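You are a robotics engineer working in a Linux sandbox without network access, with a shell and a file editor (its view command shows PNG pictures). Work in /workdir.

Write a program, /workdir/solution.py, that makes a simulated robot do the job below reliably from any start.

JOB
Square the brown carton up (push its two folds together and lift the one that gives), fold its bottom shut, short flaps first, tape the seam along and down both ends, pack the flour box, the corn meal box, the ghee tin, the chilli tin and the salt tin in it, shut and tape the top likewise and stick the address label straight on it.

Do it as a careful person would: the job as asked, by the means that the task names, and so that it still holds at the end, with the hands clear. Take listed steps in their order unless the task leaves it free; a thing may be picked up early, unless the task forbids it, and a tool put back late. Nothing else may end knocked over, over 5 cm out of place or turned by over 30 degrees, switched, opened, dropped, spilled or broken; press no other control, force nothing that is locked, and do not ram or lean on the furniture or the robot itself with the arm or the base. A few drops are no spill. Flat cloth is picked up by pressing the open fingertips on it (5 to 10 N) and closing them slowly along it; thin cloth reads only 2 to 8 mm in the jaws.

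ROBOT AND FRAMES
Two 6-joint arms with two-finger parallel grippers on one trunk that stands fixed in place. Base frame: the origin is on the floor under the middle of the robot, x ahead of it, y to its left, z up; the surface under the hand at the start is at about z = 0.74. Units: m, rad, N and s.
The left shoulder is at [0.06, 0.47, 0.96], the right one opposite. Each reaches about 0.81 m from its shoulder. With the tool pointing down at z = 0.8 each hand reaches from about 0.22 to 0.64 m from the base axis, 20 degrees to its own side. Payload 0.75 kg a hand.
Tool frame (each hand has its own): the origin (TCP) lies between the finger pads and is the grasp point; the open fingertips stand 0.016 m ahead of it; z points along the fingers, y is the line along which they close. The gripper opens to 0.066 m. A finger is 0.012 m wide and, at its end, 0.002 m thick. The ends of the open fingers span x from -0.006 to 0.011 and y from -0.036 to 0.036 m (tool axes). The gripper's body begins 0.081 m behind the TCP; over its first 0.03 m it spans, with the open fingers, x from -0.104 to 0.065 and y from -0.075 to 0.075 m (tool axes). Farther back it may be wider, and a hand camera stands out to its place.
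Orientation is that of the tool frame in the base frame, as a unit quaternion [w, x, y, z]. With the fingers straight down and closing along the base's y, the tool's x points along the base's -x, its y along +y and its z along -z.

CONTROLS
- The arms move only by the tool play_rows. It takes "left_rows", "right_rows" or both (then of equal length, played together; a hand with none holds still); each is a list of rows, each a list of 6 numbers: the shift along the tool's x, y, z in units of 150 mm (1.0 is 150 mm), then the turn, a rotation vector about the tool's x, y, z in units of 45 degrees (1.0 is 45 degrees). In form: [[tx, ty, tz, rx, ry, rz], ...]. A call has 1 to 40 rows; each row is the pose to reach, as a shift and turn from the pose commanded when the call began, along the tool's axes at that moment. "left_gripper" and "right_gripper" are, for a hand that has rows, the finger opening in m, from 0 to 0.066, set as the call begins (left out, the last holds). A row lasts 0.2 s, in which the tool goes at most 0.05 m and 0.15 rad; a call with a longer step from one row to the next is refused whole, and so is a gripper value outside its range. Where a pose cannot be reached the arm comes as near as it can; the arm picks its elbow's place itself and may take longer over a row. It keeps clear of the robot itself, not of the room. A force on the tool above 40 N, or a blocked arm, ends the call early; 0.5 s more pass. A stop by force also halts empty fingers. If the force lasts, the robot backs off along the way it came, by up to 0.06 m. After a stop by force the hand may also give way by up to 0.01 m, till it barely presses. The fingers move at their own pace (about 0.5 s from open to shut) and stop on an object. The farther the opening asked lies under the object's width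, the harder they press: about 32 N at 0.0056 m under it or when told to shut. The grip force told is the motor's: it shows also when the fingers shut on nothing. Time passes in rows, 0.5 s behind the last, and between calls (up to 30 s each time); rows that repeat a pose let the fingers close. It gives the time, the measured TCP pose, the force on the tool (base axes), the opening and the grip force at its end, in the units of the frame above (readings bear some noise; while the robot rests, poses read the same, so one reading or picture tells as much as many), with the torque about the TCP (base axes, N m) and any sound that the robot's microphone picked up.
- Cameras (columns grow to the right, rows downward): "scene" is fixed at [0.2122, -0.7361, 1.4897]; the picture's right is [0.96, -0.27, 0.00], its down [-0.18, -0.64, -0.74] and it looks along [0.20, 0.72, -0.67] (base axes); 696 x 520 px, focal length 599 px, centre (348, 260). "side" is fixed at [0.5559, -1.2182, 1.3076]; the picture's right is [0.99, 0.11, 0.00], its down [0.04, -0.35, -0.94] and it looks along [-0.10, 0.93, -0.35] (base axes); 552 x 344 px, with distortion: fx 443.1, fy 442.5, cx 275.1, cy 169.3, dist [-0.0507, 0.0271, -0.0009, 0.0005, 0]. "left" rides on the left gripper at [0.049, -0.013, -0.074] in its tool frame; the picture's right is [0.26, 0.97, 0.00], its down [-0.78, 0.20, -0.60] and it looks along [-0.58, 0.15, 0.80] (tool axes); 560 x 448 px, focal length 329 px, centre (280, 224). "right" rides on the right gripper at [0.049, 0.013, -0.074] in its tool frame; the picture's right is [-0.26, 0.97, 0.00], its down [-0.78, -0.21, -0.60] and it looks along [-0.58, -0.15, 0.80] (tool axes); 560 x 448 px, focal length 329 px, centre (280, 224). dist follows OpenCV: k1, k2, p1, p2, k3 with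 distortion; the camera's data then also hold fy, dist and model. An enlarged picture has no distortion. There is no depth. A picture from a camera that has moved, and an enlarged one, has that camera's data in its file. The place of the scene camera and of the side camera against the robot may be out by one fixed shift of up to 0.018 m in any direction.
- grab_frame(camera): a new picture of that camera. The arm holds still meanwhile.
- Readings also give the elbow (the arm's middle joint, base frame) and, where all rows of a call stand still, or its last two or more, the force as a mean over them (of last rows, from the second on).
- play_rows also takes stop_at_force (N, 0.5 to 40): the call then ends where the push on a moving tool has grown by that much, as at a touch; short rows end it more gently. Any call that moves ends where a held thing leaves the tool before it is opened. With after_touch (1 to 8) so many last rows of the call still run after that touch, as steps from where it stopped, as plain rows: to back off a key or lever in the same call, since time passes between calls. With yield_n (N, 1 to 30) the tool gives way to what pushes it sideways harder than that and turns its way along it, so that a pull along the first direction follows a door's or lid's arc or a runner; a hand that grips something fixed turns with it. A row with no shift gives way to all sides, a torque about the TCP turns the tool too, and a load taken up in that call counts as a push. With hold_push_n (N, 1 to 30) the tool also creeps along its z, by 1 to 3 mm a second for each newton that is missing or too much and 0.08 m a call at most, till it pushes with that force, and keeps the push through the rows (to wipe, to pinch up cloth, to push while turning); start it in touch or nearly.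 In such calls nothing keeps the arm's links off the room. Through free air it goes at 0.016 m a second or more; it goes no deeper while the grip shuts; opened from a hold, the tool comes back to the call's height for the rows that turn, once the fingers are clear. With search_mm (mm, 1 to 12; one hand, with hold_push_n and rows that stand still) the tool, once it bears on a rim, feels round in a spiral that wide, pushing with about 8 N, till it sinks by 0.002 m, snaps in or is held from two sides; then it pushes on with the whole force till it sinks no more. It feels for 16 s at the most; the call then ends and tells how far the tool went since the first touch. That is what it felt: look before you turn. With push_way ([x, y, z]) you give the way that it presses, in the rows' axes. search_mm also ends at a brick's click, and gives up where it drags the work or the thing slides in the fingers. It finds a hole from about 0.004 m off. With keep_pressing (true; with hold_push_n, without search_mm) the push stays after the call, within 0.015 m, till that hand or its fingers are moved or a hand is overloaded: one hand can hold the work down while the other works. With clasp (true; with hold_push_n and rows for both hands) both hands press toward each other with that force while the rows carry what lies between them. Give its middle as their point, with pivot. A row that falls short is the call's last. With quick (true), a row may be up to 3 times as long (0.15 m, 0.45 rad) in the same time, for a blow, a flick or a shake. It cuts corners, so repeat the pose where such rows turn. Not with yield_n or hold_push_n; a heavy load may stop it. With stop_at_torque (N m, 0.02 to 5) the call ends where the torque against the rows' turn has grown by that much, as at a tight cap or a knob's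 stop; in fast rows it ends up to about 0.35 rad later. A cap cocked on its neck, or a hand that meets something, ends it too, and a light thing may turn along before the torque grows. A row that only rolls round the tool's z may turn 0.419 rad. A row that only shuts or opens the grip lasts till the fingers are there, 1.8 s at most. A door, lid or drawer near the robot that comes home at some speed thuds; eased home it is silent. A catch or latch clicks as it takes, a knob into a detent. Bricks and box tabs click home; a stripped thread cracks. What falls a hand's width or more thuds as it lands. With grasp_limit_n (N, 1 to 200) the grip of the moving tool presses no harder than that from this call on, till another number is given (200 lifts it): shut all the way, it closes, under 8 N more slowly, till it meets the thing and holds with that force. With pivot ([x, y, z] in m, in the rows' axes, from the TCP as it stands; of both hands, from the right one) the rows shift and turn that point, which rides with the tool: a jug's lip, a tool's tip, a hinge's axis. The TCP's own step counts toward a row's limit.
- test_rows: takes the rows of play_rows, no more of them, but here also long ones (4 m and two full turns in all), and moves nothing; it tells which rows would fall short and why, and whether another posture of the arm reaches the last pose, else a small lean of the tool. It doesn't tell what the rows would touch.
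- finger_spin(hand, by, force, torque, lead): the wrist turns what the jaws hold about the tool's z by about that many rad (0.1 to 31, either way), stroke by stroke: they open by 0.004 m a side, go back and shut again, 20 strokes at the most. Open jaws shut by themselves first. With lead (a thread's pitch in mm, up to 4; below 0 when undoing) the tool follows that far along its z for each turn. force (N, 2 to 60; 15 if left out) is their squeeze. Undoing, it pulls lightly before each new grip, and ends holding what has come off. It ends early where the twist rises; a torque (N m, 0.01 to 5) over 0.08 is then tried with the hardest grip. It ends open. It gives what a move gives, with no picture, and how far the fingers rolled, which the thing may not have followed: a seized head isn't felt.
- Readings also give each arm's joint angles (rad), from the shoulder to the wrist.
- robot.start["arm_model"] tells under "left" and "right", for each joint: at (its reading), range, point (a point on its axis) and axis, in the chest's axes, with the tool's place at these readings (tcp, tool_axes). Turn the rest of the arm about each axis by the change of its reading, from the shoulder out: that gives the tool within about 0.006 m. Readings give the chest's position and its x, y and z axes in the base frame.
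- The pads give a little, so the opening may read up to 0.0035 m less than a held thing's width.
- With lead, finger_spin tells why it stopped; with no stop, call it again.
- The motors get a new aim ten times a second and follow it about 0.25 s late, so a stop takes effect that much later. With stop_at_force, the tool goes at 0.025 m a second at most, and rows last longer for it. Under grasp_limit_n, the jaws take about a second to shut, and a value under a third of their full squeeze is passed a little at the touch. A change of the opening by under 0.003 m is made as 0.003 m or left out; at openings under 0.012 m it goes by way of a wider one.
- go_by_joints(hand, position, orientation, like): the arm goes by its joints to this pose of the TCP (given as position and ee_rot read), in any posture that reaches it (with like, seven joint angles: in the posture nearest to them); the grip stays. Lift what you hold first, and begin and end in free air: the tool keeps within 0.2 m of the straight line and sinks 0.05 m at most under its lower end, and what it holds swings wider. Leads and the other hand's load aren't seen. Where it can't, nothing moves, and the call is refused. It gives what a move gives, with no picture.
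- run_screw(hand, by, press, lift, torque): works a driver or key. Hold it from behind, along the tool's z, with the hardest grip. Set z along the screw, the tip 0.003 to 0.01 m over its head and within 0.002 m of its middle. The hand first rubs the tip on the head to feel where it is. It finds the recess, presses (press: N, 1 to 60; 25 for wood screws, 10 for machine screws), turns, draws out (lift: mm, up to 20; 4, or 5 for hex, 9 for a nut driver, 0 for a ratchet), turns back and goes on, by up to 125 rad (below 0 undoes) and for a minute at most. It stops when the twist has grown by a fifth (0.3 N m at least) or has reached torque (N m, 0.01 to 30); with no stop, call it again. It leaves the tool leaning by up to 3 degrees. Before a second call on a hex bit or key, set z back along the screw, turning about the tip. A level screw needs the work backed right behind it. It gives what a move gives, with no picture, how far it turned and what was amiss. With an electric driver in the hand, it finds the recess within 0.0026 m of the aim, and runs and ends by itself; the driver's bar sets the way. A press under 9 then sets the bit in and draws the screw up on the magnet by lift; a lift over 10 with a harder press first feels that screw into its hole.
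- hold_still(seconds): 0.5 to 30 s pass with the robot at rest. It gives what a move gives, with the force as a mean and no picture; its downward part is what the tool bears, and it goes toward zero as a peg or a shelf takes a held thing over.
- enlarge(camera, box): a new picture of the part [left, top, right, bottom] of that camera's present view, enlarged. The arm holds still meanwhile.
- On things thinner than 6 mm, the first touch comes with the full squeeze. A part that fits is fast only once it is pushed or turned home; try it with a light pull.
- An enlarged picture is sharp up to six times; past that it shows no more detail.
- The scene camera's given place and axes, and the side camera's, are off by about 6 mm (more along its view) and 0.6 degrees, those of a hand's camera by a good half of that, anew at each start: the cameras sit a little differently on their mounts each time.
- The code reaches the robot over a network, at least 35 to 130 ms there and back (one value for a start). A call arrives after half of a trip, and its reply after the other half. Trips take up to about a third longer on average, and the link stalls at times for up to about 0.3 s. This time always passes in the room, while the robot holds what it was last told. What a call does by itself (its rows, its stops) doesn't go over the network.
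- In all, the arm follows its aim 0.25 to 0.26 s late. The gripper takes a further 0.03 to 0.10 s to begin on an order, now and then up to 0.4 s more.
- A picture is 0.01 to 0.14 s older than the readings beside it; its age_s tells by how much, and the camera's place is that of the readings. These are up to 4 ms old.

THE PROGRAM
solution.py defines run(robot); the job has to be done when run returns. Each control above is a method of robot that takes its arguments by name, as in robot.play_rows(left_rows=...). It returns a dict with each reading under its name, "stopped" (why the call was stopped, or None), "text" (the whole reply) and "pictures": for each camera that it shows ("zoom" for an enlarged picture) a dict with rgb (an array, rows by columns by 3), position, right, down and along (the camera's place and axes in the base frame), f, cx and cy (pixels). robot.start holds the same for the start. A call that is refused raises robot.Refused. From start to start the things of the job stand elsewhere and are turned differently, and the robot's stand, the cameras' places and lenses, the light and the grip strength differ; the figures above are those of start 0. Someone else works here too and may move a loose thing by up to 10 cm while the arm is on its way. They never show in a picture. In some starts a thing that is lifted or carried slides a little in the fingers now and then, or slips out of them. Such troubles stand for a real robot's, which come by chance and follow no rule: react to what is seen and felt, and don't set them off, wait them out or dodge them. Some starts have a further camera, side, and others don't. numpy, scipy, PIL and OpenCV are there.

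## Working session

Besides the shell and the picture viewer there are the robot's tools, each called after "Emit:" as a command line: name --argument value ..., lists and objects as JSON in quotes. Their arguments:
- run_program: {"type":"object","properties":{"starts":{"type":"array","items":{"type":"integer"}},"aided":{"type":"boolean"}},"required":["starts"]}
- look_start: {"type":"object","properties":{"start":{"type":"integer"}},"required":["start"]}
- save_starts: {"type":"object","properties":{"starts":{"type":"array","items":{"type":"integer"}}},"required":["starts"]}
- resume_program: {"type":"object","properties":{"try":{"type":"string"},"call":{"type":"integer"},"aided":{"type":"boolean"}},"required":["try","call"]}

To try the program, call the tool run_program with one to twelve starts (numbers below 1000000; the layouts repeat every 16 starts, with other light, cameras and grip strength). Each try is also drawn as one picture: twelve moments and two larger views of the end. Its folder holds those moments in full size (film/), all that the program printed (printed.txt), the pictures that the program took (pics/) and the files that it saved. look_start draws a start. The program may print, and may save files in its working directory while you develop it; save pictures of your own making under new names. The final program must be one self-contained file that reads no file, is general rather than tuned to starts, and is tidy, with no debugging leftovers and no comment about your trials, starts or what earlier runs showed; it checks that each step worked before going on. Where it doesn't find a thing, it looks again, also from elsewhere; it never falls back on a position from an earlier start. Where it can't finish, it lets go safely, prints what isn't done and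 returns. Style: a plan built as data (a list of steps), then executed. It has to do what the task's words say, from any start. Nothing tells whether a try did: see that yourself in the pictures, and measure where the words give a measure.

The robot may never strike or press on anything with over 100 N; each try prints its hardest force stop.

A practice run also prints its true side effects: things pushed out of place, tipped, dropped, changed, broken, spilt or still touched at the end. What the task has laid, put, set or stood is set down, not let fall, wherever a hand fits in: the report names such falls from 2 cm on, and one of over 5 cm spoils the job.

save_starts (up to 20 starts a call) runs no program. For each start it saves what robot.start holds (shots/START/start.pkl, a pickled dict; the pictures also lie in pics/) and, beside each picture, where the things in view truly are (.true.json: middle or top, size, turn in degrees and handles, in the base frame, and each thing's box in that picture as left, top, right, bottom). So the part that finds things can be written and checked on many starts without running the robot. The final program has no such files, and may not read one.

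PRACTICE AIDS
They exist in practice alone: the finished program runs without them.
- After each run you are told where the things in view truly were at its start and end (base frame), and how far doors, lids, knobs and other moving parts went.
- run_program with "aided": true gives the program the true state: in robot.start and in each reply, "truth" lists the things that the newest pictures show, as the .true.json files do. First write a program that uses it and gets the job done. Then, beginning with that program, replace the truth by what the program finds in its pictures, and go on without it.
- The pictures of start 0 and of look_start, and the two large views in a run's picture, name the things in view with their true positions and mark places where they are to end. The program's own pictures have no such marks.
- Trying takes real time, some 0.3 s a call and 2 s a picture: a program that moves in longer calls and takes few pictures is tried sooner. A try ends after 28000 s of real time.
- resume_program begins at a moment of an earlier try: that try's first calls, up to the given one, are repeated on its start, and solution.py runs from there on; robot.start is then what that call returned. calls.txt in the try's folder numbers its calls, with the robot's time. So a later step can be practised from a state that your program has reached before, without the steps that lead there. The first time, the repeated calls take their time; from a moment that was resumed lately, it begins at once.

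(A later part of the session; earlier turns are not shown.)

Emit:
run_program --starts '[107,109,0,4,5,11,1,8,12]' --aided true

```text
start 107: the program ran to its end; ended at 593 s after 271 calls; force stops 0; side effects: none; picture: runs/125_start107/film.png
truly, at the start (base frame, m): brown carton middle [0.469, 0.183, 0.742], turned -81.0 degrees; flour box middle [0.587, 0.405, 0.761], turned 154.0 degrees; brown carton inside top [0.425, 0.177, 0.818], turned -81.0 degrees; corn meal box middle [0.614, 0.587, 0.761], turned 156.0 degrees; ghee tin middle [0.444, 0.489, 0.761], turned -97.0 degrees; chilli tin middle [0.46, 0.574, 0.758], turned 103.0 degrees; salt tin middle [0.392, 0.374, 0.758], turned 94.0 degrees; address label middle [0.637, -0.327, 0.815], turned -85.0 degrees; brown carton back bottom flap middle [0.404, 0.022, 0.751], turned to 0.0 degrees (shut 90.0, open 0.0); brown carton right bottom flap middle [0.412, -0.007, 0.744], turned to -0.0 degrees (shut 90.0, open 0.0); brown carton front bottom flap middle [0.382, 0.17, 0.742], turned to 0.0 degrees (shut 90.0, open 0.0); brown carton back wall middle [0.492, 0.035, 0.751], turned to 178.0 degrees (shut 90.0, open 0.0); brown carton left bottom flap middle [0.381, 0.2, 0.748], turned to 0.0 degrees (shut 90.0, open 0.0); brown carton left wall middle [0.465, 0.213, 0.748], turned to 2.0 degrees (shut 90.0, open 0.0); brown carton left top flap middle [0.549, 0.226, 0.748], turned to 0.0 degrees (shut 90.0, open 0.0); brown carton back top flap middle [0.58, 0.049, 0.751], turned to 0.0 degrees (shut 90.0, open 0.0)
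truly, at the end (base frame, m): brown carton middle [0.327, -0.152, 0.866], turned -27.0 degrees; flour box middle [0.587, 0.405, 0.761], turned 154.0 degrees; brown carton inside top [0.362, -0.084, 0.911], turned -27.0 degrees; corn meal box middle [0.614, 0.587, 0.761], turned 156.0 degrees; ghee tin middle [0.444, 0.489, 0.761], turned -97.0 degrees; chilli tin middle [0.46, 0.574, 0.758], turned 103.0 degrees; salt tin middle [0.392, 0.374, 0.758], turned 94.0 degrees; address label middle [0.637, -0.327, 0.815], turned -85.0 degrees; brown carton front bottom flap middle [0.341, -0.125, 0.94], turned to 52.8 degrees (shut 90.0, open 0.0); brown carton back bottom flap middle [0.387, -0.044, 0.94], turned to 53.2 degrees (shut 90.0, open 0.0); brown carton left bottom flap middle [0.302, -0.054, 0.913], turned to 90.3 degrees (shut 90.0, open 0.0); brown carton left wall middle [0.269, -0.036, 0.866], turned to 88.3 degrees (shut 90.0, open 0.0); brown carton right bottom flap middle [0.426, -0.115, 0.913], turned to 90.1 degrees (shut 90.0, open 0.0); brown carton back wall middle [0.401, -0.017, 0.866], turned to 91.7 degrees (shut 90.0, open 0.0); brown carton right wall middle [0.459, -0.133, 0.866], turned to 88.3 degrees (shut 90.0, open 0.0); brown carton front top flap middle [0.328, -0.151, 0.778], turned to 1.1 degrees (shut 90.0, open 0.0)
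truly, parts that move: brown carton back bottom flap turns from 90 (shut) to 0 (open) degrees: 0 at the start, -1.7 to 90.3 on the way, 53.2 at the end; brown carton right bottom flap turns from 90 (shut) to 0 (open) degrees: -0 at the start, -0 to 149.2 on the way, 90.1 at the end; brown carton front bottom flap turns from 90 (shut) to 0 (open) degrees: 0 at the start, 0 to 90.4 on the way, 52.8 at the end; brown carton back wall turns from 90 (shut) to 0 (open) degrees: 178 at the start, 45 to 178 on the way, 91.7 at the end; brown carton left bottom flap turns from 90 (shut) to 0 (open) degrees: 0 at the start, 0 to 149.3 on the way, 90.3 at the end; brown carton left wall turns from 90 (shut) to 0 (open) degrees: 2 at the start, 2 to 98.2 on the way, 88.3 at the end; brown carton left top flap turns from 90 (shut) to 0 (open) degrees: 0 at the start, 0 to 0 on the way, -0 at the end; brown carton back top flap turns from 90 (shut) to 0 (open) degrees: 0 at the start, -0.3 to 10.8 on the way, 0.7 at the end

start 109: the program ran to its end; ended at 464 s after 212 calls; force stops 0; side effects: none; picture: runs/125_start109/film.png
truly, at the start (base frame, m): brown carton middle [0.486, 0.102, 0.742], turned -93.0 degrees; flour box middle [0.455, 0.362, 0.761], turned -10.0 degrees; brown carton inside top [0.441, 0.105, 0.818], turned -93.0 degrees; corn meal box middle [0.603, 0.507, 0.761], turned -128.0 degrees; ghee tin middle [0.462, 0.255, 0.761], turned 110.0 degrees; chilli tin middle [0.333, 0.277, 0.758], turned 100.0 degrees; salt tin middle [0.327, 0.361, 0.758], turned 57.0 degrees; address label middle [0.602, -0.427, 0.815], turned -113.0 degrees; brown carton back bottom flap middle [0.388, -0.042, 0.751], turned to 0.0 degrees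 (shut 90.0, open 0.0); brown carton right bottom flap middle [0.39, -0.073, 0.744], turned to -0.0 degrees (shut 90.0, open 0.0); brown carton front bottom flap middle [0.397, 0.107, 0.742], turned to 0.0 degrees (shut 90.0, open 0.0); brown carton left bottom flap middle [0.403, 0.137, 0.748], turned to 0.0 degrees (shut 90.0, open 0.0); brown carton back wall middle [0.477, -0.048, 0.751], turned to 178.0 degrees (shut 90.0, open 0.0); brown carton left wall middle [0.487, 0.132, 0.748], turned to 2.0 degrees (shut 90.0, open 0.0); brown carton back top flap middle [0.565, -0.053, 0.751], turned to 0.0 degrees (shut 90.0, open 0.0); red tape gun middle [0.462, -0.234, 0.769], turned 8.0 degrees
truly, at the end (base frame, m): brown carton middle [0.349, -0.068, 0.866], turned -25.0 degrees; flour box middle [0.455, 0.362, 0.761], turned -10.0 degrees; brown carton inside top [0.382, 0.002, 0.911], turned -25.0 degrees; corn meal box middle [0.603, 0.507, 0.761], turned -128.0 degrees; ghee tin middle [0.561, 0.303, 0.761], turned 110.0 degrees; chilli tin middle [0.366, 0.447, 0.758], turned 100.0 degrees; salt tin middle [0.327, 0.361, 0.758], turned 57.0 degrees; address label middle [0.602, -0.427, 0.815], turned -113.0 degrees; brown carton front bottom flap middle [0.362, -0.04, 0.94], turned to 52.7 degrees (shut 90.0, open 0.0); brown carton back bottom flap middle [0.405, 0.042, 0.94], turned to 52.7 degrees (shut 90.0, open 0.0); brown carton left bottom flap middle [0.321, 0.029, 0.913], turned to 90.2 degrees (shut 90.0, open 0.0); brown carton left wall middle [0.287, 0.046, 0.866], turned to 88.6 degrees (shut 90.0, open 0.0); brown carton back wall middle [0.418, 0.07, 0.866], turned to 91.4 degrees (shut 90.0, open 0.0); brown carton right bottom flap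 middle [0.446, -0.027, 0.913], turned to 90.2 degrees (shut 90.0, open 0.0); brown carton right wall middle [0.48, -0.044, 0.866], turned to 88.6 degrees (shut 90.0, open 0.0); brown carton front top flap middle [0.35, -0.067, 0.778], turned to 1.6 degrees (shut 90.0, open 0.0)
truly, parts that move: brown carton back bottom flap turns from 90 (shut) to 0 (open) degrees: 0 at the start, -2 to 90.3 on the way, 52.7 at the end; brown carton right bottom flap turns from 90 (shut) to 0 (open) degrees: -0 at the start, -0 to 149.3 on the way, 90.2 at the end; brown carton front bottom flap turns from 90 (shut) to 0 (open) degrees: 0 at the start, 0 to 90.4 on the way, 52.7 at the end; brown carton left bottom flap turns from 90 (shut) to 0 (open) degrees: 0 at the start, 0 to 149.2 on the way, 90.2 at the end; brown carton back wall turns from 90 (shut) to 0 (open) degrees: 178 at the start, 45 to 178 on the way, 91.4 at the end; brown carton left wall turns from 90 (shut) to 0 (open) degrees: 2 at the start, 2 to 98.1 on the way, 88.6 at the end; brown carton back top flap turns from 90 (shut) to 0 (open) degrees: 0 at the start, 0 to 2.7 on the way, -0 at the end; brown carton left top flap turns from 90 (shut) to 0 (open) degrees: 0 at the start, 0 to 0 on the way, 0 at the end

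start 0: the program ran to its end; ended at 590 s after 299 calls; force stops 0; side effects: none; picture: runs/125_start0/film.png
truly, at the start (base frame, m): brown carton middle [0.462, 0.106, 0.742], turned -84.0 degrees; flour box middle [0.452, 0.278, 0.761], turned -101.0 degrees; brown carton inside top [0.418, 0.102, 0.818], turned -84.0 degrees; corn meal box middle [0.575, 0.474, 0.761], turned -98.0 degrees; ghee tin middle [0.455, 0.432, 0.761], turned 67.0 degrees; chilli tin middle [0.633, 0.324, 0.758], turned 168.0 degrees; salt tin middle [0.328, 0.259, 0.758], turned -134.0 degrees; address label middle [0.528, -0.42, 0.815], turned -88.0 degrees; brown carton back bottom flap middle [0.39, -0.052, 0.751], turned to 0.0 degrees (shut 90.0, open 0.0); brown carton front bottom flap middle [0.374, 0.097, 0.742], turned to 0.0 degrees (shut 90.0, open 0.0); brown carton left bottom flap middle [0.375, 0.127, 0.748], turned to 0.0 degrees (shut 90.0, open 0.0); brown carton right bottom flap middle [0.397, -0.082, 0.744], turned to -0.0 degrees (shut 90.0, open 0.0); brown carton back wall middle [0.478, -0.043, 0.751], turned to 178.0 degrees (shut 90.0, open 0.0); brown carton left wall middle [0.459, 0.136, 0.748], turned to 2.0 degrees (shut 90.0, open 0.0); brown carton back top flap middle [0.567, -0.033, 0.751], turned to 0.0 degrees (shut 90.0, open 0.0); brown carton front top flap middle [0.551, 0.116, 0.742], turned to 0.0 degrees (shut 90.0, open 0.0)
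truly, at the end (base frame, m): brown carton middle [0.292, 0.001, 0.866], turned -62.0 degrees; flour box middle [0.345, 0.491, 0.761], turned -101.0 degrees; brown carton inside top [0.36, 0.036, 0.911], turned -62.0 degrees; corn meal box middle [0.575, 0.474, 0.761], turned -98.0 degrees; ghee tin middle [0.455, 0.432, 0.761], turned 67.0 degrees; chilli tin middle [0.633, 0.324, 0.758], turned 168.0 degrees; salt tin middle [0.337, 0.373, 0.758], turned -135.0 degrees; address label middle [0.528, -0.42, 0.815], turned -88.0 degrees; brown carton left bottom flap middle [0.317, 0.074, 0.951], turned to 5.5 degrees (shut 90.0, open 0.0); brown carton right bottom flap middle [0.415, -0.111, 0.951], turned to 1.0 degrees (shut 90.0, open 0.0); brown carton front bottom flap middle [0.291, 0.0, 0.955], turned to -1.8 degrees (shut 90.0, open 0.0); brown carton left wall middle [0.318, 0.078, 0.866], turned to 47.9 degrees (shut 90.0, open 0.0); brown carton back bottom flap middle [0.441, -0.035, 0.955], turned to -0.2 degrees (shut 90.0, open 0.0); brown carton right wall middle [0.415, -0.112, 0.866], turned to 47.9 degrees (shut 90.0, open 0.0); brown carton left top flap middle [0.318, 0.078, 0.782], turned to 0.0 degrees (shut 90.0, open 0.0); brown carton back wall middle [0.441, -0.035, 0.866], turned to 132.1 degrees (shut 90.0, open 0.0)
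truly, parts that move: brown carton back bottom flap turns from 90 (shut) to 0 (open) degrees: 0 at the start, -8.9 to 0.6 on the way, -0.2 at the end; brown carton front bottom flap turns from 90 (shut) to 0 (open) degrees: 0 at the start, -4.1 to 0.1 on the way, -1.8 at the end; brown carton left bottom flap turns from 90 (shut) to 0 (open) degrees: 0 at the start, 0 to 19.4 on the way, 5.5 at the end; brown carton right bottom flap turns from 90 (shut) to 0 (open) degrees: -0 at the start, -0 to 6.5 on the way, 1 at the end; brown carton back wall turns from 90 (shut) to 0 (open) degrees: 178 at the start, 45 to 178 on the way, 132.1 at the end; brown carton left wall turns from 90 (shut) to 0 (open) degrees: 2 at the start, 2 to 99.8 on the way, 47.9 at the end; brown carton back top flap turns from 90 (shut) to 0 (open) degrees: 0 at the start, 0 to 1.3 on the way, 0.6 at the end; brown carton front top flap turns from 90 (shut) to 0 (open) degrees: 0 at the start, 0 to 0 on the way, 0 at the end
EXC ['carry_out', '_short', 'fold_bottom_short', 'even_out', 'measure_box', 'measure'] the carton could not be measured

start 4: the program ran to its end; ended at 501 s after 230 calls; force stops 0; side effects: none; picture: runs/125_start4/film.png
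truly, at the start (base frame, m): brown carton middle [0.47, 0.155, 0.742], turned -90.0 degrees; flour box middle [0.654, 0.399, 0.761], turned -104.0 degrees; brown carton inside top [0.425, 0.155, 0.818], turned -90.0 degrees; corn meal box middle [0.58, 0.515, 0.761], turned 138.0 degrees; ghee tin middle [0.398, 0.312, 0.761], turned 114.0 degrees; chilli tin middle [0.397, 0.517, 0.758], turned 169.0 degrees; salt tin middle [0.622, 0.294, 0.758], turned -123.0 degrees; address label middle [0.575, -0.36, 0.815], turned -90.0 degrees; brown carton back bottom flap middle [0.381, 0.005, 0.751], turned to 0.0 degrees (shut 90.0, open 0.0); brown carton front bottom flap middle [0.381, 0.155, 0.742], turned to 0.0 degrees (shut 90.0, open 0.0); brown carton back wall middle [0.47, 0.005, 0.751], turned to 178.0 degrees (shut 90.0, open 0.0); brown carton right wall middle [0.47, -0.025, 0.744], turned to 2.0 degrees (shut 90.0, open 0.0); brown carton left bottom flap middle [0.385, 0.185, 0.748], turned to 0.0 degrees (shut 90.0, open 0.0); brown carton left wall middle [0.47, 0.185, 0.748], turned to 2.0 degrees (shut 90.0, open 0.0); brown carton back top flap middle [0.559, 0.005, 0.751], turned to 0.0 degrees (shut 90.0, open 0.0); brown carton right top flap middle [0.555, -0.025, 0.744], turned to -0.0 degrees (shut 90.0, open 0.0)
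truly, at the end (base frame, m): brown carton middle [0.316, -0.097, 0.866], turned -28.0 degrees; flour box middle [0.654, 0.399, 0.761], turned -104.0 degrees; brown carton inside top [0.352, -0.03, 0.911], turned -28.0 degrees; corn meal box middle [0.58, 0.515, 0.761], turned 138.0 degrees; ghee tin middle [0.399, 0.357, 0.761], turned 114.0 degrees; chilli tin middle [0.397, 0.517, 0.758], turned 169.0 degrees; salt tin middle [0.622, 0.294, 0.758], turned -123.0 degrees; address label middle [0.575, -0.36, 0.815], turned -90.0 degrees; brown carton front bottom flap middle [0.314, -0.101, 0.955], turned to -5.6 degrees (shut 90.0, open 0.0); brown carton back bottom flap middle [0.402, 0.023, 0.955], turned to 8.1 degrees (shut 90.0, open 0.0); brown carton left bottom flap middle [0.29, -0.001, 0.938], turned to 49.4 degrees (shut 90.0, open 0.0); brown carton right bottom flap middle [0.455, -0.086, 0.951], turned to -1.4 degrees (shut 90.0, open 0.0); brown carton left wall middle [0.266, 0.016, 0.866], turned to 82.2 degrees (shut 90.0, open 0.0); brown carton back wall middle [0.405, 0.028, 0.866], turned to 97.8 degrees (shut 90.0, open 0.0); brown carton right wall middle [0.455, -0.085, 0.866], turned to 82.2 degrees (shut 90.0, open 0.0); brown carton front top flap middle [0.317, -0.094, 0.778], turned to 5.6 degrees (shut 90.0, open 0.0)
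truly, parts that move: brown carton back bottom flap turns from 90 (shut) to 0 (open) degrees: 0 at the start, -1.9 to 22.7 on the way, 8.1 at the end; brown carton front bottom flap turns from 90 (shut) to 0 (open) degrees: 0 at the start, -17.4 to 0.1 on the way, -5.6 at the end; brown carton back wall turns from 90 (shut) to 0 (open) degrees: 178 at the start, 45 to 178 on the way, 97.8 at the end; brown carton right wall turns from 90 (shut) to 0 (open) degrees: 2 at the start, 2 to 135 on the way, 82.2 at the end; brown carton left bottom flap turns from 90 (shut) to 0 (open) degrees: 0 at the start, 0 to 88.3 on the way, 49.4 at the end; brown carton left wall turns from 90 (shut) to 0 (open) degrees: 2 at the start, 2 to 98.2 on the way, 82.2 at the end; brown carton back top flap turns from 90 (shut) to 0 (open) degrees: 0 at the start, 0 to 0.8 on the way, -0 at the end; brown carton right top flap turns from 90 (shut) to 0 (open) degrees: -0 at the start, -0 to -0 on the way, 0 at the end
EXC ['carry_out'] it did not come out right

start 5: the program ran to its end; ended at 662 s after 343 calls; force stops 0; side effects: none; picture: runs/125_start5/film.png
truly, at the start (base frame, m): brown carton middle [0.47, 0.105, 0.742], turned -90.0 degrees; flour box middle [0.597, 0.292, 0.761], turned 114.0 degrees; brown carton inside top [0.425, 0.105, 0.818], turned -90.0 degrees; corn meal box middle [0.585, 0.402, 0.761], turned -109.0 degrees; ghee tin middle [0.396, 0.262, 0.761], turned -10.0 degrees; chilli tin middle [0.403, 0.452, 0.758], turned -39.0 degrees; salt tin middle [0.329, 0.366, 0.758], turned 108.0 degrees; address label middle [0.575, -0.41, 0.815], turned -90.0 degrees; brown carton back bottom flap middle [0.381, -0.045,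 0.751], turned to 0.0 degrees (shut 90.0, open 0.0); brown carton right bottom flap middle [0.385, -0.075, 0.744], turned to -0.0 degrees (shut 90.0, open 0.0); brown carton front bottom flap middle [0.381, 0.105, 0.742], turned to 0.0 degrees (shut 90.0, open 0.0); brown carton left bottom flap middle [0.385, 0.135, 0.748], turned to 0.0 degrees (shut 90.0, open 0.0); brown carton back wall middle [0.47, -0.045, 0.751], turned to 178.0 degrees (shut 90.0, open 0.0); brown carton right wall middle [0.47, -0.075, 0.744], turned to 2.0 degrees (shut 90.0, open 0.0); brown carton left wall middle [0.47, 0.135, 0.748], turned to 2.0 degrees (shut 90.0, open 0.0); brown carton back top flap middle [0.559, -0.045, 0.751], turned to 0.0 degrees (shut 90.0, open 0.0)
truly, at the end (base frame, m): brown carton middle [0.29, -0.053, 0.866], turned -40.0 degrees; flour box middle [0.497, 0.516, 0.761], turned 114.0 degrees; brown carton inside top [0.339, 0.006, 0.911], turned -40.0 degrees; corn meal box middle [0.585, 0.402, 0.761], turned -109.0 degrees; ghee tin middle [0.43, 0.326, 0.761], turned -7.0 degrees; chilli tin middle [0.403, 0.452, 0.758], turned -39.0 degrees; salt tin middle [0.329, 0.366, 0.758], turned 108.0 degrees; address label middle [0.575, -0.41, 0.815], turned -90.0 degrees; brown carton left bottom flap middle [0.283, 0.036, 0.951], turned to -0.5 degrees (shut 90.0, open 0.0); brown carton right bottom flap middle [0.445, -0.1, 0.951], turned to 3.6 degrees (shut 90.0, open 0.0); brown carton front bottom flap middle [0.29, -0.054, 0.955], turned to -1.0 degrees (shut 90.0, open 0.0); brown carton back bottom flap middle [0.439, -0.014, 0.955], turned to -1.2 degrees (shut 90.0, open 0.0); brown carton left wall middle [0.283, 0.035, 0.866], turned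 to 53.4 degrees (shut 90.0, open 0.0); brown carton right wall middle [0.446, -0.103, 0.866], turned to 53.4 degrees (shut 90.0, open 0.0); brown carton back wall middle [0.438, -0.014, 0.866], turned to 126.6 degrees (shut 90.0, open 0.0); brown carton left top flap middle [0.283, 0.036, 0.782], turned to -0.6 degrees (shut 90.0, open 0.0)
truly, parts that move: brown carton back bottom flap turns from 90 (shut) to 0 (open) degrees: 0 at the start, -10.7 to 0 on the way, -1.2 at the end; brown carton right bottom flap turns from 90 (shut) to 0 (open) degrees: -0 at the start, -0 to 17.2 on the way, 3.6 at the end; brown carton front bottom flap turns from 90 (shut) to 0 (open) degrees: 0 at the start, -9 to 0.3 on the way, -1 at the end; brown carton left bottom flap turns from 90 (shut) to 0 (open) degrees: 0 at the start, -0.5 to 7.2 on the way, -0.5 at the end; brown carton back wall turns from 90 (shut) to 0 (open) degrees: 178 at the start, 45 to 178 on the way, 126.6 at the end; brown carton right wall turns from 90 (shut) to 0 (open) degrees: 2 at the start, 2 to 135 on the way, 53.4 at the end; brown carton left wall turns from 90 (shut) to 0 (open) degrees: 2 at the start, 2 to 98.8 on the way, 53.4 at the end; brown carton back top flap turns from 90 (shut) to 0 (open) degrees: 0 at the start, 0 to 1.3 on the way, 0.6 at the end
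EXC ['carry_out'] it did not come out right

start 11: the program ran to its end; ended at 450 s after 226 calls; force stops 0; side effects: kit carton left bottom is still touched; kit carton back bottom is still touched; picture: runs/125_start11/film.png
truly, at the start (base frame, m): brown carton middle [0.469, 0.183, 0.742], turned -81.0 degrees; flour box middle [0.587, 0.405, 0.761], turned 154.0 degrees; brown carton inside top [0.425, 0.177, 0.818], turned -81.0 degrees; corn meal box middle [0.614, 0.587, 0.761], turned 156.0 degrees; ghee tin middle [0.444, 0.489, 0.761], turned -97.0 degrees; chilli tin middle [0.46, 0.574, 0.758], turned 103.0 degrees; salt tin middle [0.392, 0.374, 0.758], turned 94.0 degrees; address label middle [0.637, -0.327, 0.815], turned -85.0 degrees; brown carton back bottom flap middle [0.404, 0.022, 0.751], turned to 0.0 degrees (shut 90.0, open 0.0); brown carton right bottom flap middle [0.412, -0.007, 0.744], turned to -0.0 degrees (shut 90.0, open 0.0); brown carton front bottom flap middle [0.382, 0.17, 0.742], turned to 0.0 degrees (shut 90.0, open 0.0); brown carton left bottom flap middle [0.381, 0.2, 0.748], turned to 0.0 degrees (shut 90.0, open 0.0); brown carton back wall middle [0.492, 0.035, 0.751], turned to 178.0 degrees (shut 90.0, open 0.0); brown carton right wall middle [0.496, 0.005, 0.744], turned to 2.0 degrees (shut 90.0, open 0.0); brown carton left wall middle [0.465, 0.213, 0.748], turned to 2.0 degrees (shut 90.0, open 0.0); brown carton back top flap middle [0.58, 0.049, 0.751], turned to 0.0 degrees (shut 90.0, open 0.0)
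truly, at the end (base frame, m): brown carton middle [0.179, 0.209, 0.996], turned -61.0 degrees; flour box middle [0.587, 0.405, 0.761], turned 154.0 degrees; brown carton inside top [0.229, 0.281, 0.984], turned -61.0 degrees; corn meal box middle [0.614, 0.587, 0.761], turned 156.0 degrees; ghee tin middle [0.444, 0.489, 0.761], turned -97.0 degrees; chilli tin middle [0.46, 0.574, 0.758], turned 103.0 degrees; salt tin middle [0.392, 0.374, 0.758], turned 94.0 degrees; address label middle [0.637, -0.327, 0.815], turned -85.0 degrees; brown carton left bottom flap middle [0.248, 0.312, 1.111], turned to -20.9 degrees (shut 90.0, open 0.0); brown carton back bottom flap middle [0.274, 0.372, 0.979], turned to -23.6 degrees (shut 90.0, open 0.0); brown carton left wall middle [0.169, 0.312, 1.085], turned to 94.7 degrees (shut 90.0, open 0.0); brown carton back wall middle [0.188, 0.36, 0.97], turned to 85.3 degrees (shut 90.0, open 0.0); brown carton front bottom flap middle [0.267, 0.205, 1.01], turned to -1.4 degrees (shut 90.0, open 0.0); brown carton left top flap middle [0.085, 0.314, 1.071], turned to 1.4 degrees (shut 90.0, open 0.0); brown carton right bottom flap middle [0.276, 0.257, 0.91], turned to 27.4 degrees (shut 90.0, open 0.0); brown carton back top flap middle [0.101, 0.363, 0.956], turned to -0.5 degrees (shut 90.0, open 0.0)
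truly, parts that move: brown carton back bottom flap turns from 90 (shut) to 0 (open) degrees: 0 at the start, -38.3 to 0 on the way, -23.6 at the end; brown carton right bottom flap turns from 90 (shut) to 0 (open) degrees: -0 at the start, -0 to 53.8 on the way, 27.4 at the end; brown carton front bottom flap turns from 90 (shut) to 0 (open) degrees: 0 at the start, -14.5 to 0.1 on the way, -1.4 at the end; brown carton left bottom flap turns from 90 (shut) to 0 (open) degrees: 0 at the start, -20.9 to 24.8 on the way, -20.9 at the end; brown carton back wall turns from 90 (shut) to 0 (open) degrees: 178 at the start, 45 to 178 on the way, 85.3 at the end; brown carton right wall turns from 90 (shut) to 0 (open) degrees: 2 at the start, 2 to 135 on the way, 72.5 at the end; brown carton left wall turns from 90 (shut) to 0 (open) degrees: 2 at the start, 2 to 97.6 on the way, 94.7 at the end; brown carton back top flap turns from 90 (shut) to 0 (open) degrees: 0 at the start, -0.5 to 2.2 on the way, -0.5 at the end
EXC ['carry_out', '_short', 'fold_bottom_short', 'even_out', 'measure_box', 'measure'] the carton could not be measured

start 1: the program ran to its end; ended at 510 s after 241 calls; force stops 2, the hardest at 40 N; side effects: none; picture: runs/125_start1/film.png
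truly, at the start (base frame, m): flour box middle [0.62, 0.308, 0.761], turned -93.0 degrees; brown carton inside top [0.332, 0.086, 0.818], turned -91.0 degrees; corn meal box middle [0.731, 0.37, 0.761], turned 6.0 degrees; ghee tin middle [0.624, 0.458, 0.761], turned 84.0 degrees; chilli tin middle [0.559, 0.208, 0.758], turned 151.0 degrees; salt tin middle [0.461, 0.404, 0.758], turned -81.0 degrees; address label middle [0.534, -0.435, 0.815], turned -112.0 degrees; brown carton back bottom flap middle [0.286, -0.064, 0.751], turned to 0.0 degrees (shut 90.0, open 0.0); brown carton right bottom flap middle [0.289, -0.094, 0.744], turned to -0.0 degrees (shut 90.0, open 0.0); brown carton back wall middle [0.375, -0.065, 0.751], turned to 178.0 degrees (shut 90.0, open 0.0); brown carton right wall middle [0.374, -0.095, 0.744], turned to 2.0 degrees (shut 90.0, open 0.0); brown carton front bottom flap middle [0.287, 0.086, 0.742], turned to 0.0 degrees (shut 90.0, open 0.0); brown carton left bottom flap middle [0.292, 0.116, 0.748], turned to 0.0 degrees (shut 90.0, open 0.0); brown carton back top flap middle [0.463, -0.066, 0.751], turned to 0.0 degrees (shut 90.0, open 0.0); brown carton right top flap middle [0.459, -0.096, 0.744], turned to -0.0 degrees (shut 90.0, open 0.0); brown carton left wall middle [0.377, 0.115, 0.748], turned to 2.0 degrees (shut 90.0, open 0.0)
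truly, at the end (base frame, m): brown carton middle [0.355, -0.105, 0.866], turned -26.0 degrees; flour box middle [0.62, 0.308, 0.761], turned -93.0 degrees; brown carton inside top [0.389, -0.037, 0.911], turned -26.0 degrees; corn meal box middle [0.731, 0.37, 0.761], turned 6.0 degrees; ghee tin middle [0.624, 0.458, 0.761], turned 84.0 degrees; chilli tin middle [0.559, 0.208, 0.758], turned 151.0 degrees; salt tin middle [0.461, 0.404, 0.758], turned -81.0 degrees; address label middle [0.534, -0.435, 0.815], turned -112.0 degrees; brown carton front bottom flap middle [0.356, -0.104, 0.955], turned to 2.7 degrees (shut 90.0, open 0.0); brown carton right bottom flap middle [0.452, -0.068, 0.921], turned to 78.2 degrees (shut 90.0, open 0.0); brown carton left bottom flap middle [0.327, -0.006, 0.922], turned to 77.5 degrees (shut 90.0, open 0.0); brown carton back bottom flap middle [0.423, 0.031, 0.955], turned to 2.3 degrees (shut 90.0, open 0.0); brown carton right wall middle [0.485, -0.084, 0.866], turned to 89.9 degrees (shut 90.0, open 0.0); brown carton left wall middle [0.294, 0.011, 0.866], turned to 89.9 degrees (shut 90.0, open 0.0); brown carton back wall middle [0.424, 0.032, 0.866], turned to 90.1 degrees (shut 90.0, open 0.0); brown carton front top flap middle [0.356, -0.105, 0.778], turned to 1.6 degrees (shut 90.0, open 0.0)
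truly, parts that move: brown carton back bottom flap turns from 90 (shut) to 0 (open) degrees: 0 at the start, -2 to 15.1 on the way, 2.3 at the end; brown carton right bottom flap turns from 90 (shut) to 0 (open) degrees: -0 at the start, -0 to 133.5 on the way, 78.2 at the end; brown carton back wall turns from 90 (shut) to 0 (open) degrees: 178 at the start, 45 to 178 on the way, 90.1 at the end; brown carton right wall turns from 90 (shut) to 0 (open) degrees: 2 at the start, 2 to 135 on the way, 89.9 at the end; brown carton front bottom flap turns from 90 (shut) to 0 (open) degrees: 0 at the start, 0 to 15.2 on the way, 2.7 at the end; brown carton left bottom flap turns from 90 (shut) to 0 (open) degrees: 0 at the start, 0 to 132.1 on the way, 77.5 at the end; brown carton back top flap turns from 90 (shut) to 0 (open) degrees: 0 at the start, -0.2 to 11.2 on the way, 1.1 at the end; brown carton right top flap turns from 90 (shut) to 0 (open) degrees: -0 at the start, -0 to -0 on the way, 0 at the end
EXC ['carry_out'] it did not come out right

start 8: the program ran to its end; ended at 431 s after 196 calls; force stops 0; side effects: none; picture: runs/125_start8/film.png
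truly, at the start (base frame, m): brown carton middle [0.438, 0.176, 0.742], turned -90.0 degrees; flour box middle [0.456, 0.448, 0.761], turned -35.0 degrees; brown carton inside top [0.394, 0.176, 0.818], turned -90.0 degrees; corn meal box middle [0.575, 0.519, 0.761], turned 24.0 degrees; ghee tin middle [0.298, 0.356, 0.761], turned -72.0 degrees; chilli tin middle [0.446, 0.635, 0.758], turned -171.0 degrees; salt tin middle [0.28, 0.47, 0.758], turned 159.0 degrees; address label middle [0.438, -0.37, 0.815], turned -64.0 degrees; brown carton back bottom flap middle [0.35, 0.026, 0.751], turned to 0.0 degrees (shut 90.0, open 0.0); brown carton right bottom flap middle [0.354, -0.004, 0.744], turned to -0.0 degrees (shut 90.0, open 0.0); brown carton front bottom flap middle [0.349, 0.176, 0.742], turned to 0.0 degrees (shut 90.0, open 0.0); brown carton back wall middle [0.439, 0.026, 0.751], turned to 178.0 degrees (shut 90.0, open 0.0); brown carton left bottom flap middle [0.353, 0.206, 0.748], turned to 0.0 degrees (shut 90.0, open 0.0); brown carton right wall middle [0.439, -0.004, 0.744], turned to 2.0 degrees (shut 90.0, open 0.0); brown carton left wall middle [0.438, 0.206, 0.748], turned to 2.0 degrees (shut 90.0, open 0.0); brown carton back top flap middle [0.527, 0.026, 0.751], turned to 0.0 degrees (shut 90.0, open 0.0)
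truly, at the end (base frame, m): brown carton middle [0.334, -0.09, 0.866], turned -29.0 degrees; flour box middle [0.456, 0.448, 0.761], turned -35.0 degrees; brown carton inside top [0.372, -0.023, 0.911], turned -29.0 degrees; corn meal box middle [0.575, 0.519, 0.761], turned 24.0 degrees; ghee tin middle [0.298, 0.356, 0.761], turned -72.0 degrees; chilli tin middle [0.446, 0.635, 0.758], turned -171.0 degrees; salt tin middle [0.28, 0.47, 0.758], turned 159.0 degrees; address label middle [0.438, -0.37, 0.815], turned -64.0 degrees; brown carton front bottom flap middle [0.337, -0.086, 0.955], turned to 7.6 degrees (shut 90.0, open 0.0); brown carton back bottom flap middle [0.406, 0.04, 0.955], turned to 7.9 degrees (shut 90.0, open 0.0); brown carton left bottom flap middle [0.312, 0.012, 0.918], turned to 83.5 degrees (shut 90.0, open 0.0); brown carton right bottom flap middle [0.432, -0.057, 0.92], turned to 79.1 degrees (shut 90.0, open 0.0); brown carton left wall middle [0.278, 0.03, 0.866], turned to 90.6 degrees (shut 90.0, open 0.0); brown carton back wall middle [0.408, 0.045, 0.866], turned to 89.4 degrees (shut 90.0, open 0.0); brown carton right wall middle [0.465, -0.075, 0.866], turned to 90.6 degrees (shut 90.0, open 0.0); brown carton front top flap middle [0.335, -0.089, 0.778], turned to 1.3 degrees (shut 90.0, open 0.0)
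truly, parts that move: brown carton back bottom flap turns from 90 (shut) to 0 (open) degrees: 0 at the start, -2.1 to 20.4 on the way, 7.9 at the end; brown carton right bottom flap turns from 90 (shut) to 0 (open) degrees: -0 at the start, -0 to 134.4 on the way, 79.1 at the end; brown carton front bottom flap turns from 90 (shut) to 0 (open) degrees: 0 at the start, 0 to 22.2 on the way, 7.6 at the end; brown carton back wall turns from 90 (shut) to 0 (open) degrees: 178 at the start, 45 to 178 on the way, 89.4 at the end; brown carton left bottom flap turns from 90 (shut) to 0 (open) degrees: 0 at the start, 0 to 141.1 on the way, 83.5 at the end; brown carton right wall turns from 90 (shut) to 0 (open) degrees: 2 at the start, 2 to 135 on the way, 90.6 at the end; brown carton left wall turns from 90 (shut) to 0 (open) degrees: 2 at the start, 2 to 96.1 on the way, 90.6 at the end; brown carton back top flap turns from 90 (shut) to 0 (open) degrees: 0 at the start, 0 to 9.2 on the way, 1.2 at the end
EXC ['carry_out'] it did not come out right

start 12: the program ran to its end; ended at 487 s after 224 calls; force stops 0; side effects: none; picture: runs/125_start12/film.png
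truly, at the start (base frame, m): brown carton middle [0.478, 0.088, 0.742], turned -170.0 degrees; flour box middle [0.501, 0.315, 0.761], turned -61.0 degrees; brown carton inside top [0.47, 0.132, 0.818], turned -170.0 degrees; corn meal box middle [0.394, 0.485, 0.761], turned 35.0 degrees; ghee tin middle [0.35, 0.37, 0.761], turned 138.0 degrees; chilli tin middle [0.609, 0.354, 0.758], turned -66.0 degrees; salt tin middle [0.268, 0.235, 0.758], turned 142.0 degrees; address label middle [0.428, -0.421, 0.815], turned -100.0 degrees; label feeder middle [0.454, -0.425, 0.777], turned -100.0 degrees; brown carton front bottom flap middle [0.462, 0.175, 0.742], turned to 0.0 degrees (shut 90.0, open 0.0); brown carton left bottom flap middle [0.492, 0.177, 0.748], turned to 0.0 degrees (shut 90.0, open 0.0); brown carton back bottom flap middle [0.314, 0.149, 0.751], turned to 0.0 degrees (shut 90.0, open 0.0); brown carton left wall middle [0.508, 0.093, 0.748], turned to 2.0 degrees (shut 90.0, open 0.0); red tape gun middle [0.515, -0.269, 0.769], turned -1.0 degrees; brown carton back wall middle [0.33, 0.061, 0.751], turned to 178.0 degrees (shut 90.0, open 0.0)
truly, at the end (base frame, m): brown carton middle [0.344, -0.057, 0.866], turned -25.0 degrees; flour box middle [0.553, 0.466, 0.761], turned -60.0 degrees; brown carton inside top [0.377, 0.013, 0.911], turned -25.0 degrees; corn meal box middle [0.394, 0.485, 0.761], turned 35.0 degrees; ghee tin middle [0.35, 0.37, 0.761], turned 138.0 degrees; chilli tin middle [0.609, 0.354, 0.758], turned -66.0 degrees; salt tin middle [0.453, 0.351, 0.758], turned 142.0 degrees; address label middle [0.428, -0.421, 0.815], turned -100.0 degrees; brown carton front bottom flap middle [0.357, -0.029, 0.94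], turned to 52.7 degrees (shut 90.0, open 0.0); brown carton back bottom flap middle [0.397, 0.055, 0.94], turned to 52.7 degrees (shut 90.0, open 0.0); brown carton left bottom flap middle [0.315, 0.041, 0.913], turned to 90.1 degrees (shut 90.0, open 0.0); brown carton left wall middle [0.28, 0.058, 0.866], turned to 89.5 degrees (shut 90.0, open 0.0); brown carton back wall middle [0.41, 0.082, 0.866], turned to 90.5 degrees (shut 90.0, open 0.0); brown carton right bottom flap middle [0.44, -0.016, 0.913], turned to 90.0 degrees (shut 90.0, open 0.0); brown carton right wall middle [0.474, -0.032, 0.866], turned to 89.5 degrees (shut 90.0, open 0.0); brown carton front top flap middle [0.345, -0.056, 0.778], turned to 0.8 degrees (shut 90.0, open 0.0)
truly, parts that move: brown carton front bottom flap turns from 90 (shut) to 0 (open) degrees: 0 at the start, 0 to 90.4 on the way, 52.7 at the end; brown carton left bottom flap turns from 90 (shut) to 0 (open) degrees: 0 at the start, 0 to 149.2 on the way, 90.1 at the end; brown carton back bottom flap turns from 90 (shut) to 0 (open) degrees: 0 at the start, -2 to 90.4 on the way, 52.7 at the end; brown carton left wall turns from 90 (shut) to 0 (open) degrees: 2 at the start, 2 to 99 on the way, 89.5 at the end; brown carton back wall turns from 90 (shut) to 0 (open) degrees: 178 at the start, 45 to 178 on the way, 90.5 at the end; brown carton back top flap turns from 90 (shut) to 0 (open) degrees: 0 at the start, 0 to 1.9 on the way, 0.6 at the end; brown carton right top flap turns from 90 (shut) to 0 (open) degrees: -0 at the start, -0.1 to -0 on the way, -0 at the end; brown carton front top flap turns from 90 (shut) to 0 (open) degrees: 0 at the start, -0.3 to 0.8 on the way, 0.8 at the end
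```

```bash
cd /workdir/dev; for s in 107 109 12; do echo "#### $s"; grep -n "VARIANT\|SNAG\|CHECK\|^ *158 \|^ *off " /workdir/runs/125_start$s/log.txt | cut -c1-150; done; echo; ./sec 125_start5 5 150 | head -60
```

```text
#### 107
55:   VARIANT 2 attempt 0
65:    off Bb=0 C[350,39,866] y-88 t90 Fb=0 L=89 Lb=51 Lt=-0 Rb=0
70:   CHECK FAILED fold the bottom's short flaps
71:   VARIANT 2 attempt 1
83:    off Bb=0 C[352,31,866] y-88 t90 Fb=0 L=90 Lb=50 Rb=51 Rt=0
101:    158 3.2 [3,1,0] 4.2 [-1,-3,0] Bb=0 C[351,33,866] y-87 t90 L=89 Lb=149 Lt=-0 Rb=149 Rt=0
102:    off Bb=0 C[355,33,866] y-87 t90 Fb=0 L=89 Lb=90 Lt=-0 Rb=90
107:   VARIANT 2 attempt 0
120:    SNAG None 48 11.9 [-18,-18,-8] 9.6 [-2,3,2] Bb=30 C[374,-71,855] y-25 t73 Fb=0 Ft=14 L=87 Lb=90 Rb=90
125:   CHECK FAILED fold the bottom's long flaps
126:   VARIANT 2 attempt 1
137:    off Bb=52 C[362,-90,866] y-25 t90 Fb=0 Ft=0 L=89 Lb=90 Rb=90
153:    off Bb=42 C[327,-152,866] y-27 t90 Fb=41 Ft=1 L=88 Lb=90 Rb=90
170:    off Bb=53 C[327,-152,866] y-27 t90 Fb=53 Ft=1 L=88 Lb=90 Rb=90
#### 109
79:   VARIANT 0 attempt 0
95:    158 5.2 [1,3,-2] 4.2 [1,-2,-1] Bb=0 C[308,0,866] y-91 t90 L=89 Lb=149 Lt=0 Rb=149 Rt=-0
96:    off Bb=0 C[310,0,866] y-91 t90 Fb=0 L=89 Lb=90 Lt=0 Rb=90
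101:   VARIANT 0 attempt 0
119:    off Bb=53 C[349,-68,866] y-25 t90 Fb=53 Ft=2 L=89 Lb=90 Rb=90
#### 12
75:   VARIANT 0 attempt 0
91:    158 5.2 [1,2,0] 5.1 [0,-1,-2] C[301,13,866] y-91 t90 Fb=0 L=90 Lb=149 Lt=0 Rb=149 Rt=-0
92:    off Bb=0 C[303,13,866] y-91 t90 Fb=0 L=89 Lb=90 Lt=0 Rb=90
97:   VARIANT 0 attempt 0
115:    off Bb=53 Bt=1 C[344,-57,866] y-25 t90 Fb=53 L=90 Lb=90 Rb=90

== 5 fold the bottom's short flaps (call 143, 323 s, view 34)
 VARIANT 1 attempt 0
 route left [ 0.39 -0.51 2.36 -1.83 -0.79 -1.92] [0.57 0.1 1.65 0.57 1.1 0.32]
 route right [ 0.38 -0.51 2.35 -1.81 -0.75 -1.83] [0.55 0.14 1.6 0.59 1.17 0.39]
 0 1.0 [1,0,-1] 0.7 [0,-1,0] Bb=0 C[309,0,866] y-89 t90 Fb=0 L=88 Lb=-0 Lt=-0 Rb=3
 8 3.8 [2,3,-2] 3.9 [1,-2,-1] Bb=0 C[308,-4,868] y-89 t90 Fb=0 L=88 Lb=-0 Lt=-0 Rb=15
 16 3.2 [3,5,-2] 2.9 [5,-6,0] Bb=-4 C[338,1,866] y-72 t90 Fb=-1 L=70 Lb=-0 Lt=-0 Rb=17
 25 1.8 [3,4,-1] 2.7 [-2,0,0] Bb=-4 C[340,5,866] y-70 t90 Fb=-1 L=66 Lb=-0 Lt=-0 Rb=16
 35 1.6 [0,1,-1] 3.0 [-3,2,2] Bb=-4 C[343,16,866] y-68 t90 Fb=-2 L=59 Lb=-0 Lt=-0 Rb=12
 48 2.0 [-1,-1,0] 1.9 [0,0,3] Bb=-1 C[345,28,866] y-66 t90 Fb=-1 L=51 Lb=-0 Lt=-0 Rb=5
 off Bb=-1 C[343,5,866] y-66 t90 Fb=-1 L=67 Lb=-0 Lt=-0 Rb=5
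 measure bottom up [425,8] [113.7 0. -0.9 88. 88. 23.2] 0.77 268 views 34
 measure bottom up [425,8] [113.8 0.1 -1.1 0.8 88. 23.5] 0.86 265 views 34
 box off by [13,3] -0.2
 Bb=-1 C[343,5,866] y-66 t90 Fb=-1 L=67 Lb=-0 Lt=-0 Rb=5
 CHECK FAILED fold the bottom's short flaps
 VARIANT 1 attempt 1
 pinch L lag=[0,1,0] g=2.4 Bb=-1 Bt=0 C[348,1,866] y-67 t90 Fb=-1 L=69 Lb=-0 Rb=5
 over L lag=[-1,-1,2] g=2.4 Bb=-2 Bt=0 C[314,13,872] y-91 t88 Fb=-1 L=74 Lb=-0 Rb=5
 down L lag=[-1,0,0] g=2.4 Bb=-0 Bt=0 C[312,10,867] y-90 t90 Fb=-1 L=74 Lb=-0 Rb=5
 measure bottom up [392,-9] [90.1 2.2 -2.4 39.6 44.4 16.1] 0.79 283 views 36
 measure bottom up [392,-8] [90.1 1.9 -2.1 3.6 44.4 16.7] 0.87 292 views 36
 measure bottom up [392,-8] [90.2 2.1 -2.2 2.4 6. 16.3] 0.96 298 views 36
 box off by [0,3] 0.2
 Bb=-0 C[313,11,866] y-90 t90 Fb=-1 L=74 Lb=-0 Rb=5 Rt=0
 0 0.9 [0,0,1] 0.8 [0,0,0] Bb=-0 C[310,9,866] y-88 t90 Fb=-1 L=75 Lb=4 Rb=5 Rt=0
 8 2.2 [6,8,-2] 2.8 [2,-6,-2] Bb=-0 C[279,0,870] y-72 t89 Fb=-1 L=66 Lb=7 Rb=5 Rt=0
 16 1.3 [5,5,0] 0.8 [4,-9,-3] Bb=-0 C[269,-1,868] y-66 t90 Fb=-1 L=60 Lb=5 Rb=5 Rt=0
 25 0.4 [2,2,1] 0.4 [0,-1,0] Bb=-0 C[271,-10,866] y-66 t90 Fb=-1 L=60 Lb=2 Rb=5 Rt=0
 35 0.8 [-1,-2,1] 0.7 [-2,1,1] Bb=-0 C[272,-11,866] y-66 t90 Fb=-1 L=59 Lb=2 Rb=5 Rt=0
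 48 0.7 [-2,-1,1] 1.3 [-2,2,2] Bb=-1 C[274,-6,866] y-65 t90 Fb=-1 L=53 Lb=2 Rb=5 Rt=0
 62 0.6 [-2,-2,1] 1.8 [-1,2,2] Bb=-1 C[276,-4,866] y-64 t90 Fb=-1 L=50 Lb=2 Rb=5 Rt=0
 76 0.1 [-2,-2,1] 1.8 [1,0,2] Bb=-1 C[277,-4,866] y-62 t90 Fb=-1 L=46 Lb=4 Rb=5 Rt=0
 90 0.3 [-3,-2,0] 1.5 [1,-1,1] Bb=-2 C[279,-6,866] y-59 t90 Fb=-1 L=42 Lb=4 Rb=4 Rt=0
 off Bb=-0 C[269,-35,866] y-57 t90 Fb=-1 L=66 Lb=1 Rb=4 Rt=0
 measure bottom up [393,-4] [98.3 13.3 5. 14.8 5.3 -0.8] 0.3 98 views 38
 measure bottom up [350,-21] [123.7 1.5 -0.7 3.6 5.7 24.3] 0.87 229 views 38
 box off by [13,4] 0.7
 Bb=-0 C[269,-35,866] y-57 t90 Fb=-1 L=66 Lb=1 Lt=0 Rb=4
 0 0.2 [-1,1,0] 0.6 [2,-2,1] Bb=-0 C[273,-43,866] y-55 t90 Fb=-1 L=68 Lb=1 Lt=0 Rb=7
 8 0.7 [-3,2,-2] 1.7 [11,-12,0] Bb=-2 C[302,-41,867] y-37 t90 Fb=-1 L=65 Lb=1 Lt=0 Rb=10
 16 0.0 [-1,2,-1] 1.0 [7,-6,1] Bb=-2 C[302,-40,868] y-36 t90 Fb=-1 L=64 Lb=1 Lt=0 Rb=9
 25 0.6 [0,0,2] 0.7 [1,-1,0] Bb=-2 C[301,-36,867] y-36 t90 Fb=-1 L=64 Lb=1 Lt=0 Rb=7
 35 1.2 [0,0,2] 1.8 [-4,3,0] Bb=-2 C[301,-34,867] y-35 t90 Fb=-1 L=62 Lb=1 Lt=0 Rb=7
 48 2.1 [1,-1,2] 2.2 [-2,2,1] Bb=-2 C[297,-24,866] y-33 t90 Fb=-1 L=54 Lb=1 Lt=0 Rb=6
 62 1.8 [0,1,1] 2.0 [-3,4,3] Bb=-2 C[295,-21,866] y-31 t90 Fb=-1 L=50 Lb=1 Lt=0 Rb=5
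 76 1.2 [0,1,1] 2.4 [-6,3,1] Bb=-2 C[295,-19,867] y-28 t90 Fb=-1 L=48 Lb=1 Lt=0 Rb=6
 90 1.3 [1,1,2] 1.7 [-7,4,1] Bb=-2 C[296,-18,866] y-24 t90 Fb=-1 L=47 Lb=1 Lt=0 Rb=6
 off Bb=-1 C[308,-36,866] y-25 t90 Fb=-1 L=65 Lb=1 Lt=0 Rb=6
 measure bottom up [355,5] [135.6 -1.8 -6.2 9.8 11.4 3.6] 0.25 87 views 40
 measure bottom up [353,-1] [142.3 -39.1 2.9 7.1 11.6 9.3] 0.34 117 views 40
 measure bottom up [370,16] [156.3 -40.5 1.8 1.1 6.5 25. ] 0.73 236 views 40
 measure bottom up [369,15] [156.2 -1.1 2. 2.5 6.7 25.2] 0.94 232 views 40
 box off by [9,7] 1.2
 Bb=-1 C[308,-36,866] y-25 t90 Fb=-1 L=65 Lb=1 Lt=0 Rb=6
 route right [ 0.35 -0.67 2.45 1.27 0.88 1.39] [ 0.6 0.82 0.49 0.61 2.13 -0.28]
 0 0.6 [-1,0,0] 1.2 [-2,-1,0] Bb=-1 C[305,-36,866] y-26 t90 Fb=-0 L=64 Lb=4 Lt=0 Rb=6
 8 0.8 [-11,-3,-1] 1.7 [15,-14,-1] Bb=-2 C[278,-35,866] y-16 t90 Fb=-1 L=44 Lb=4 Lt=0 Rb=6
 16 0.1 [-4,-1,1] 0.9 [8,-7,0] Bb=-2 C[281,-42,866] y-12 t90 Fb=-1 L=44 Lb=4 Lt=0 Rb=6
 25 0.4 [1,-1,1] 1.2 [-2,-2,-1] Bb=-2 C[287,-47,866] y-9 t90 Fb=-1 L=44 Lb=3 Lt=0 Rb=6
```

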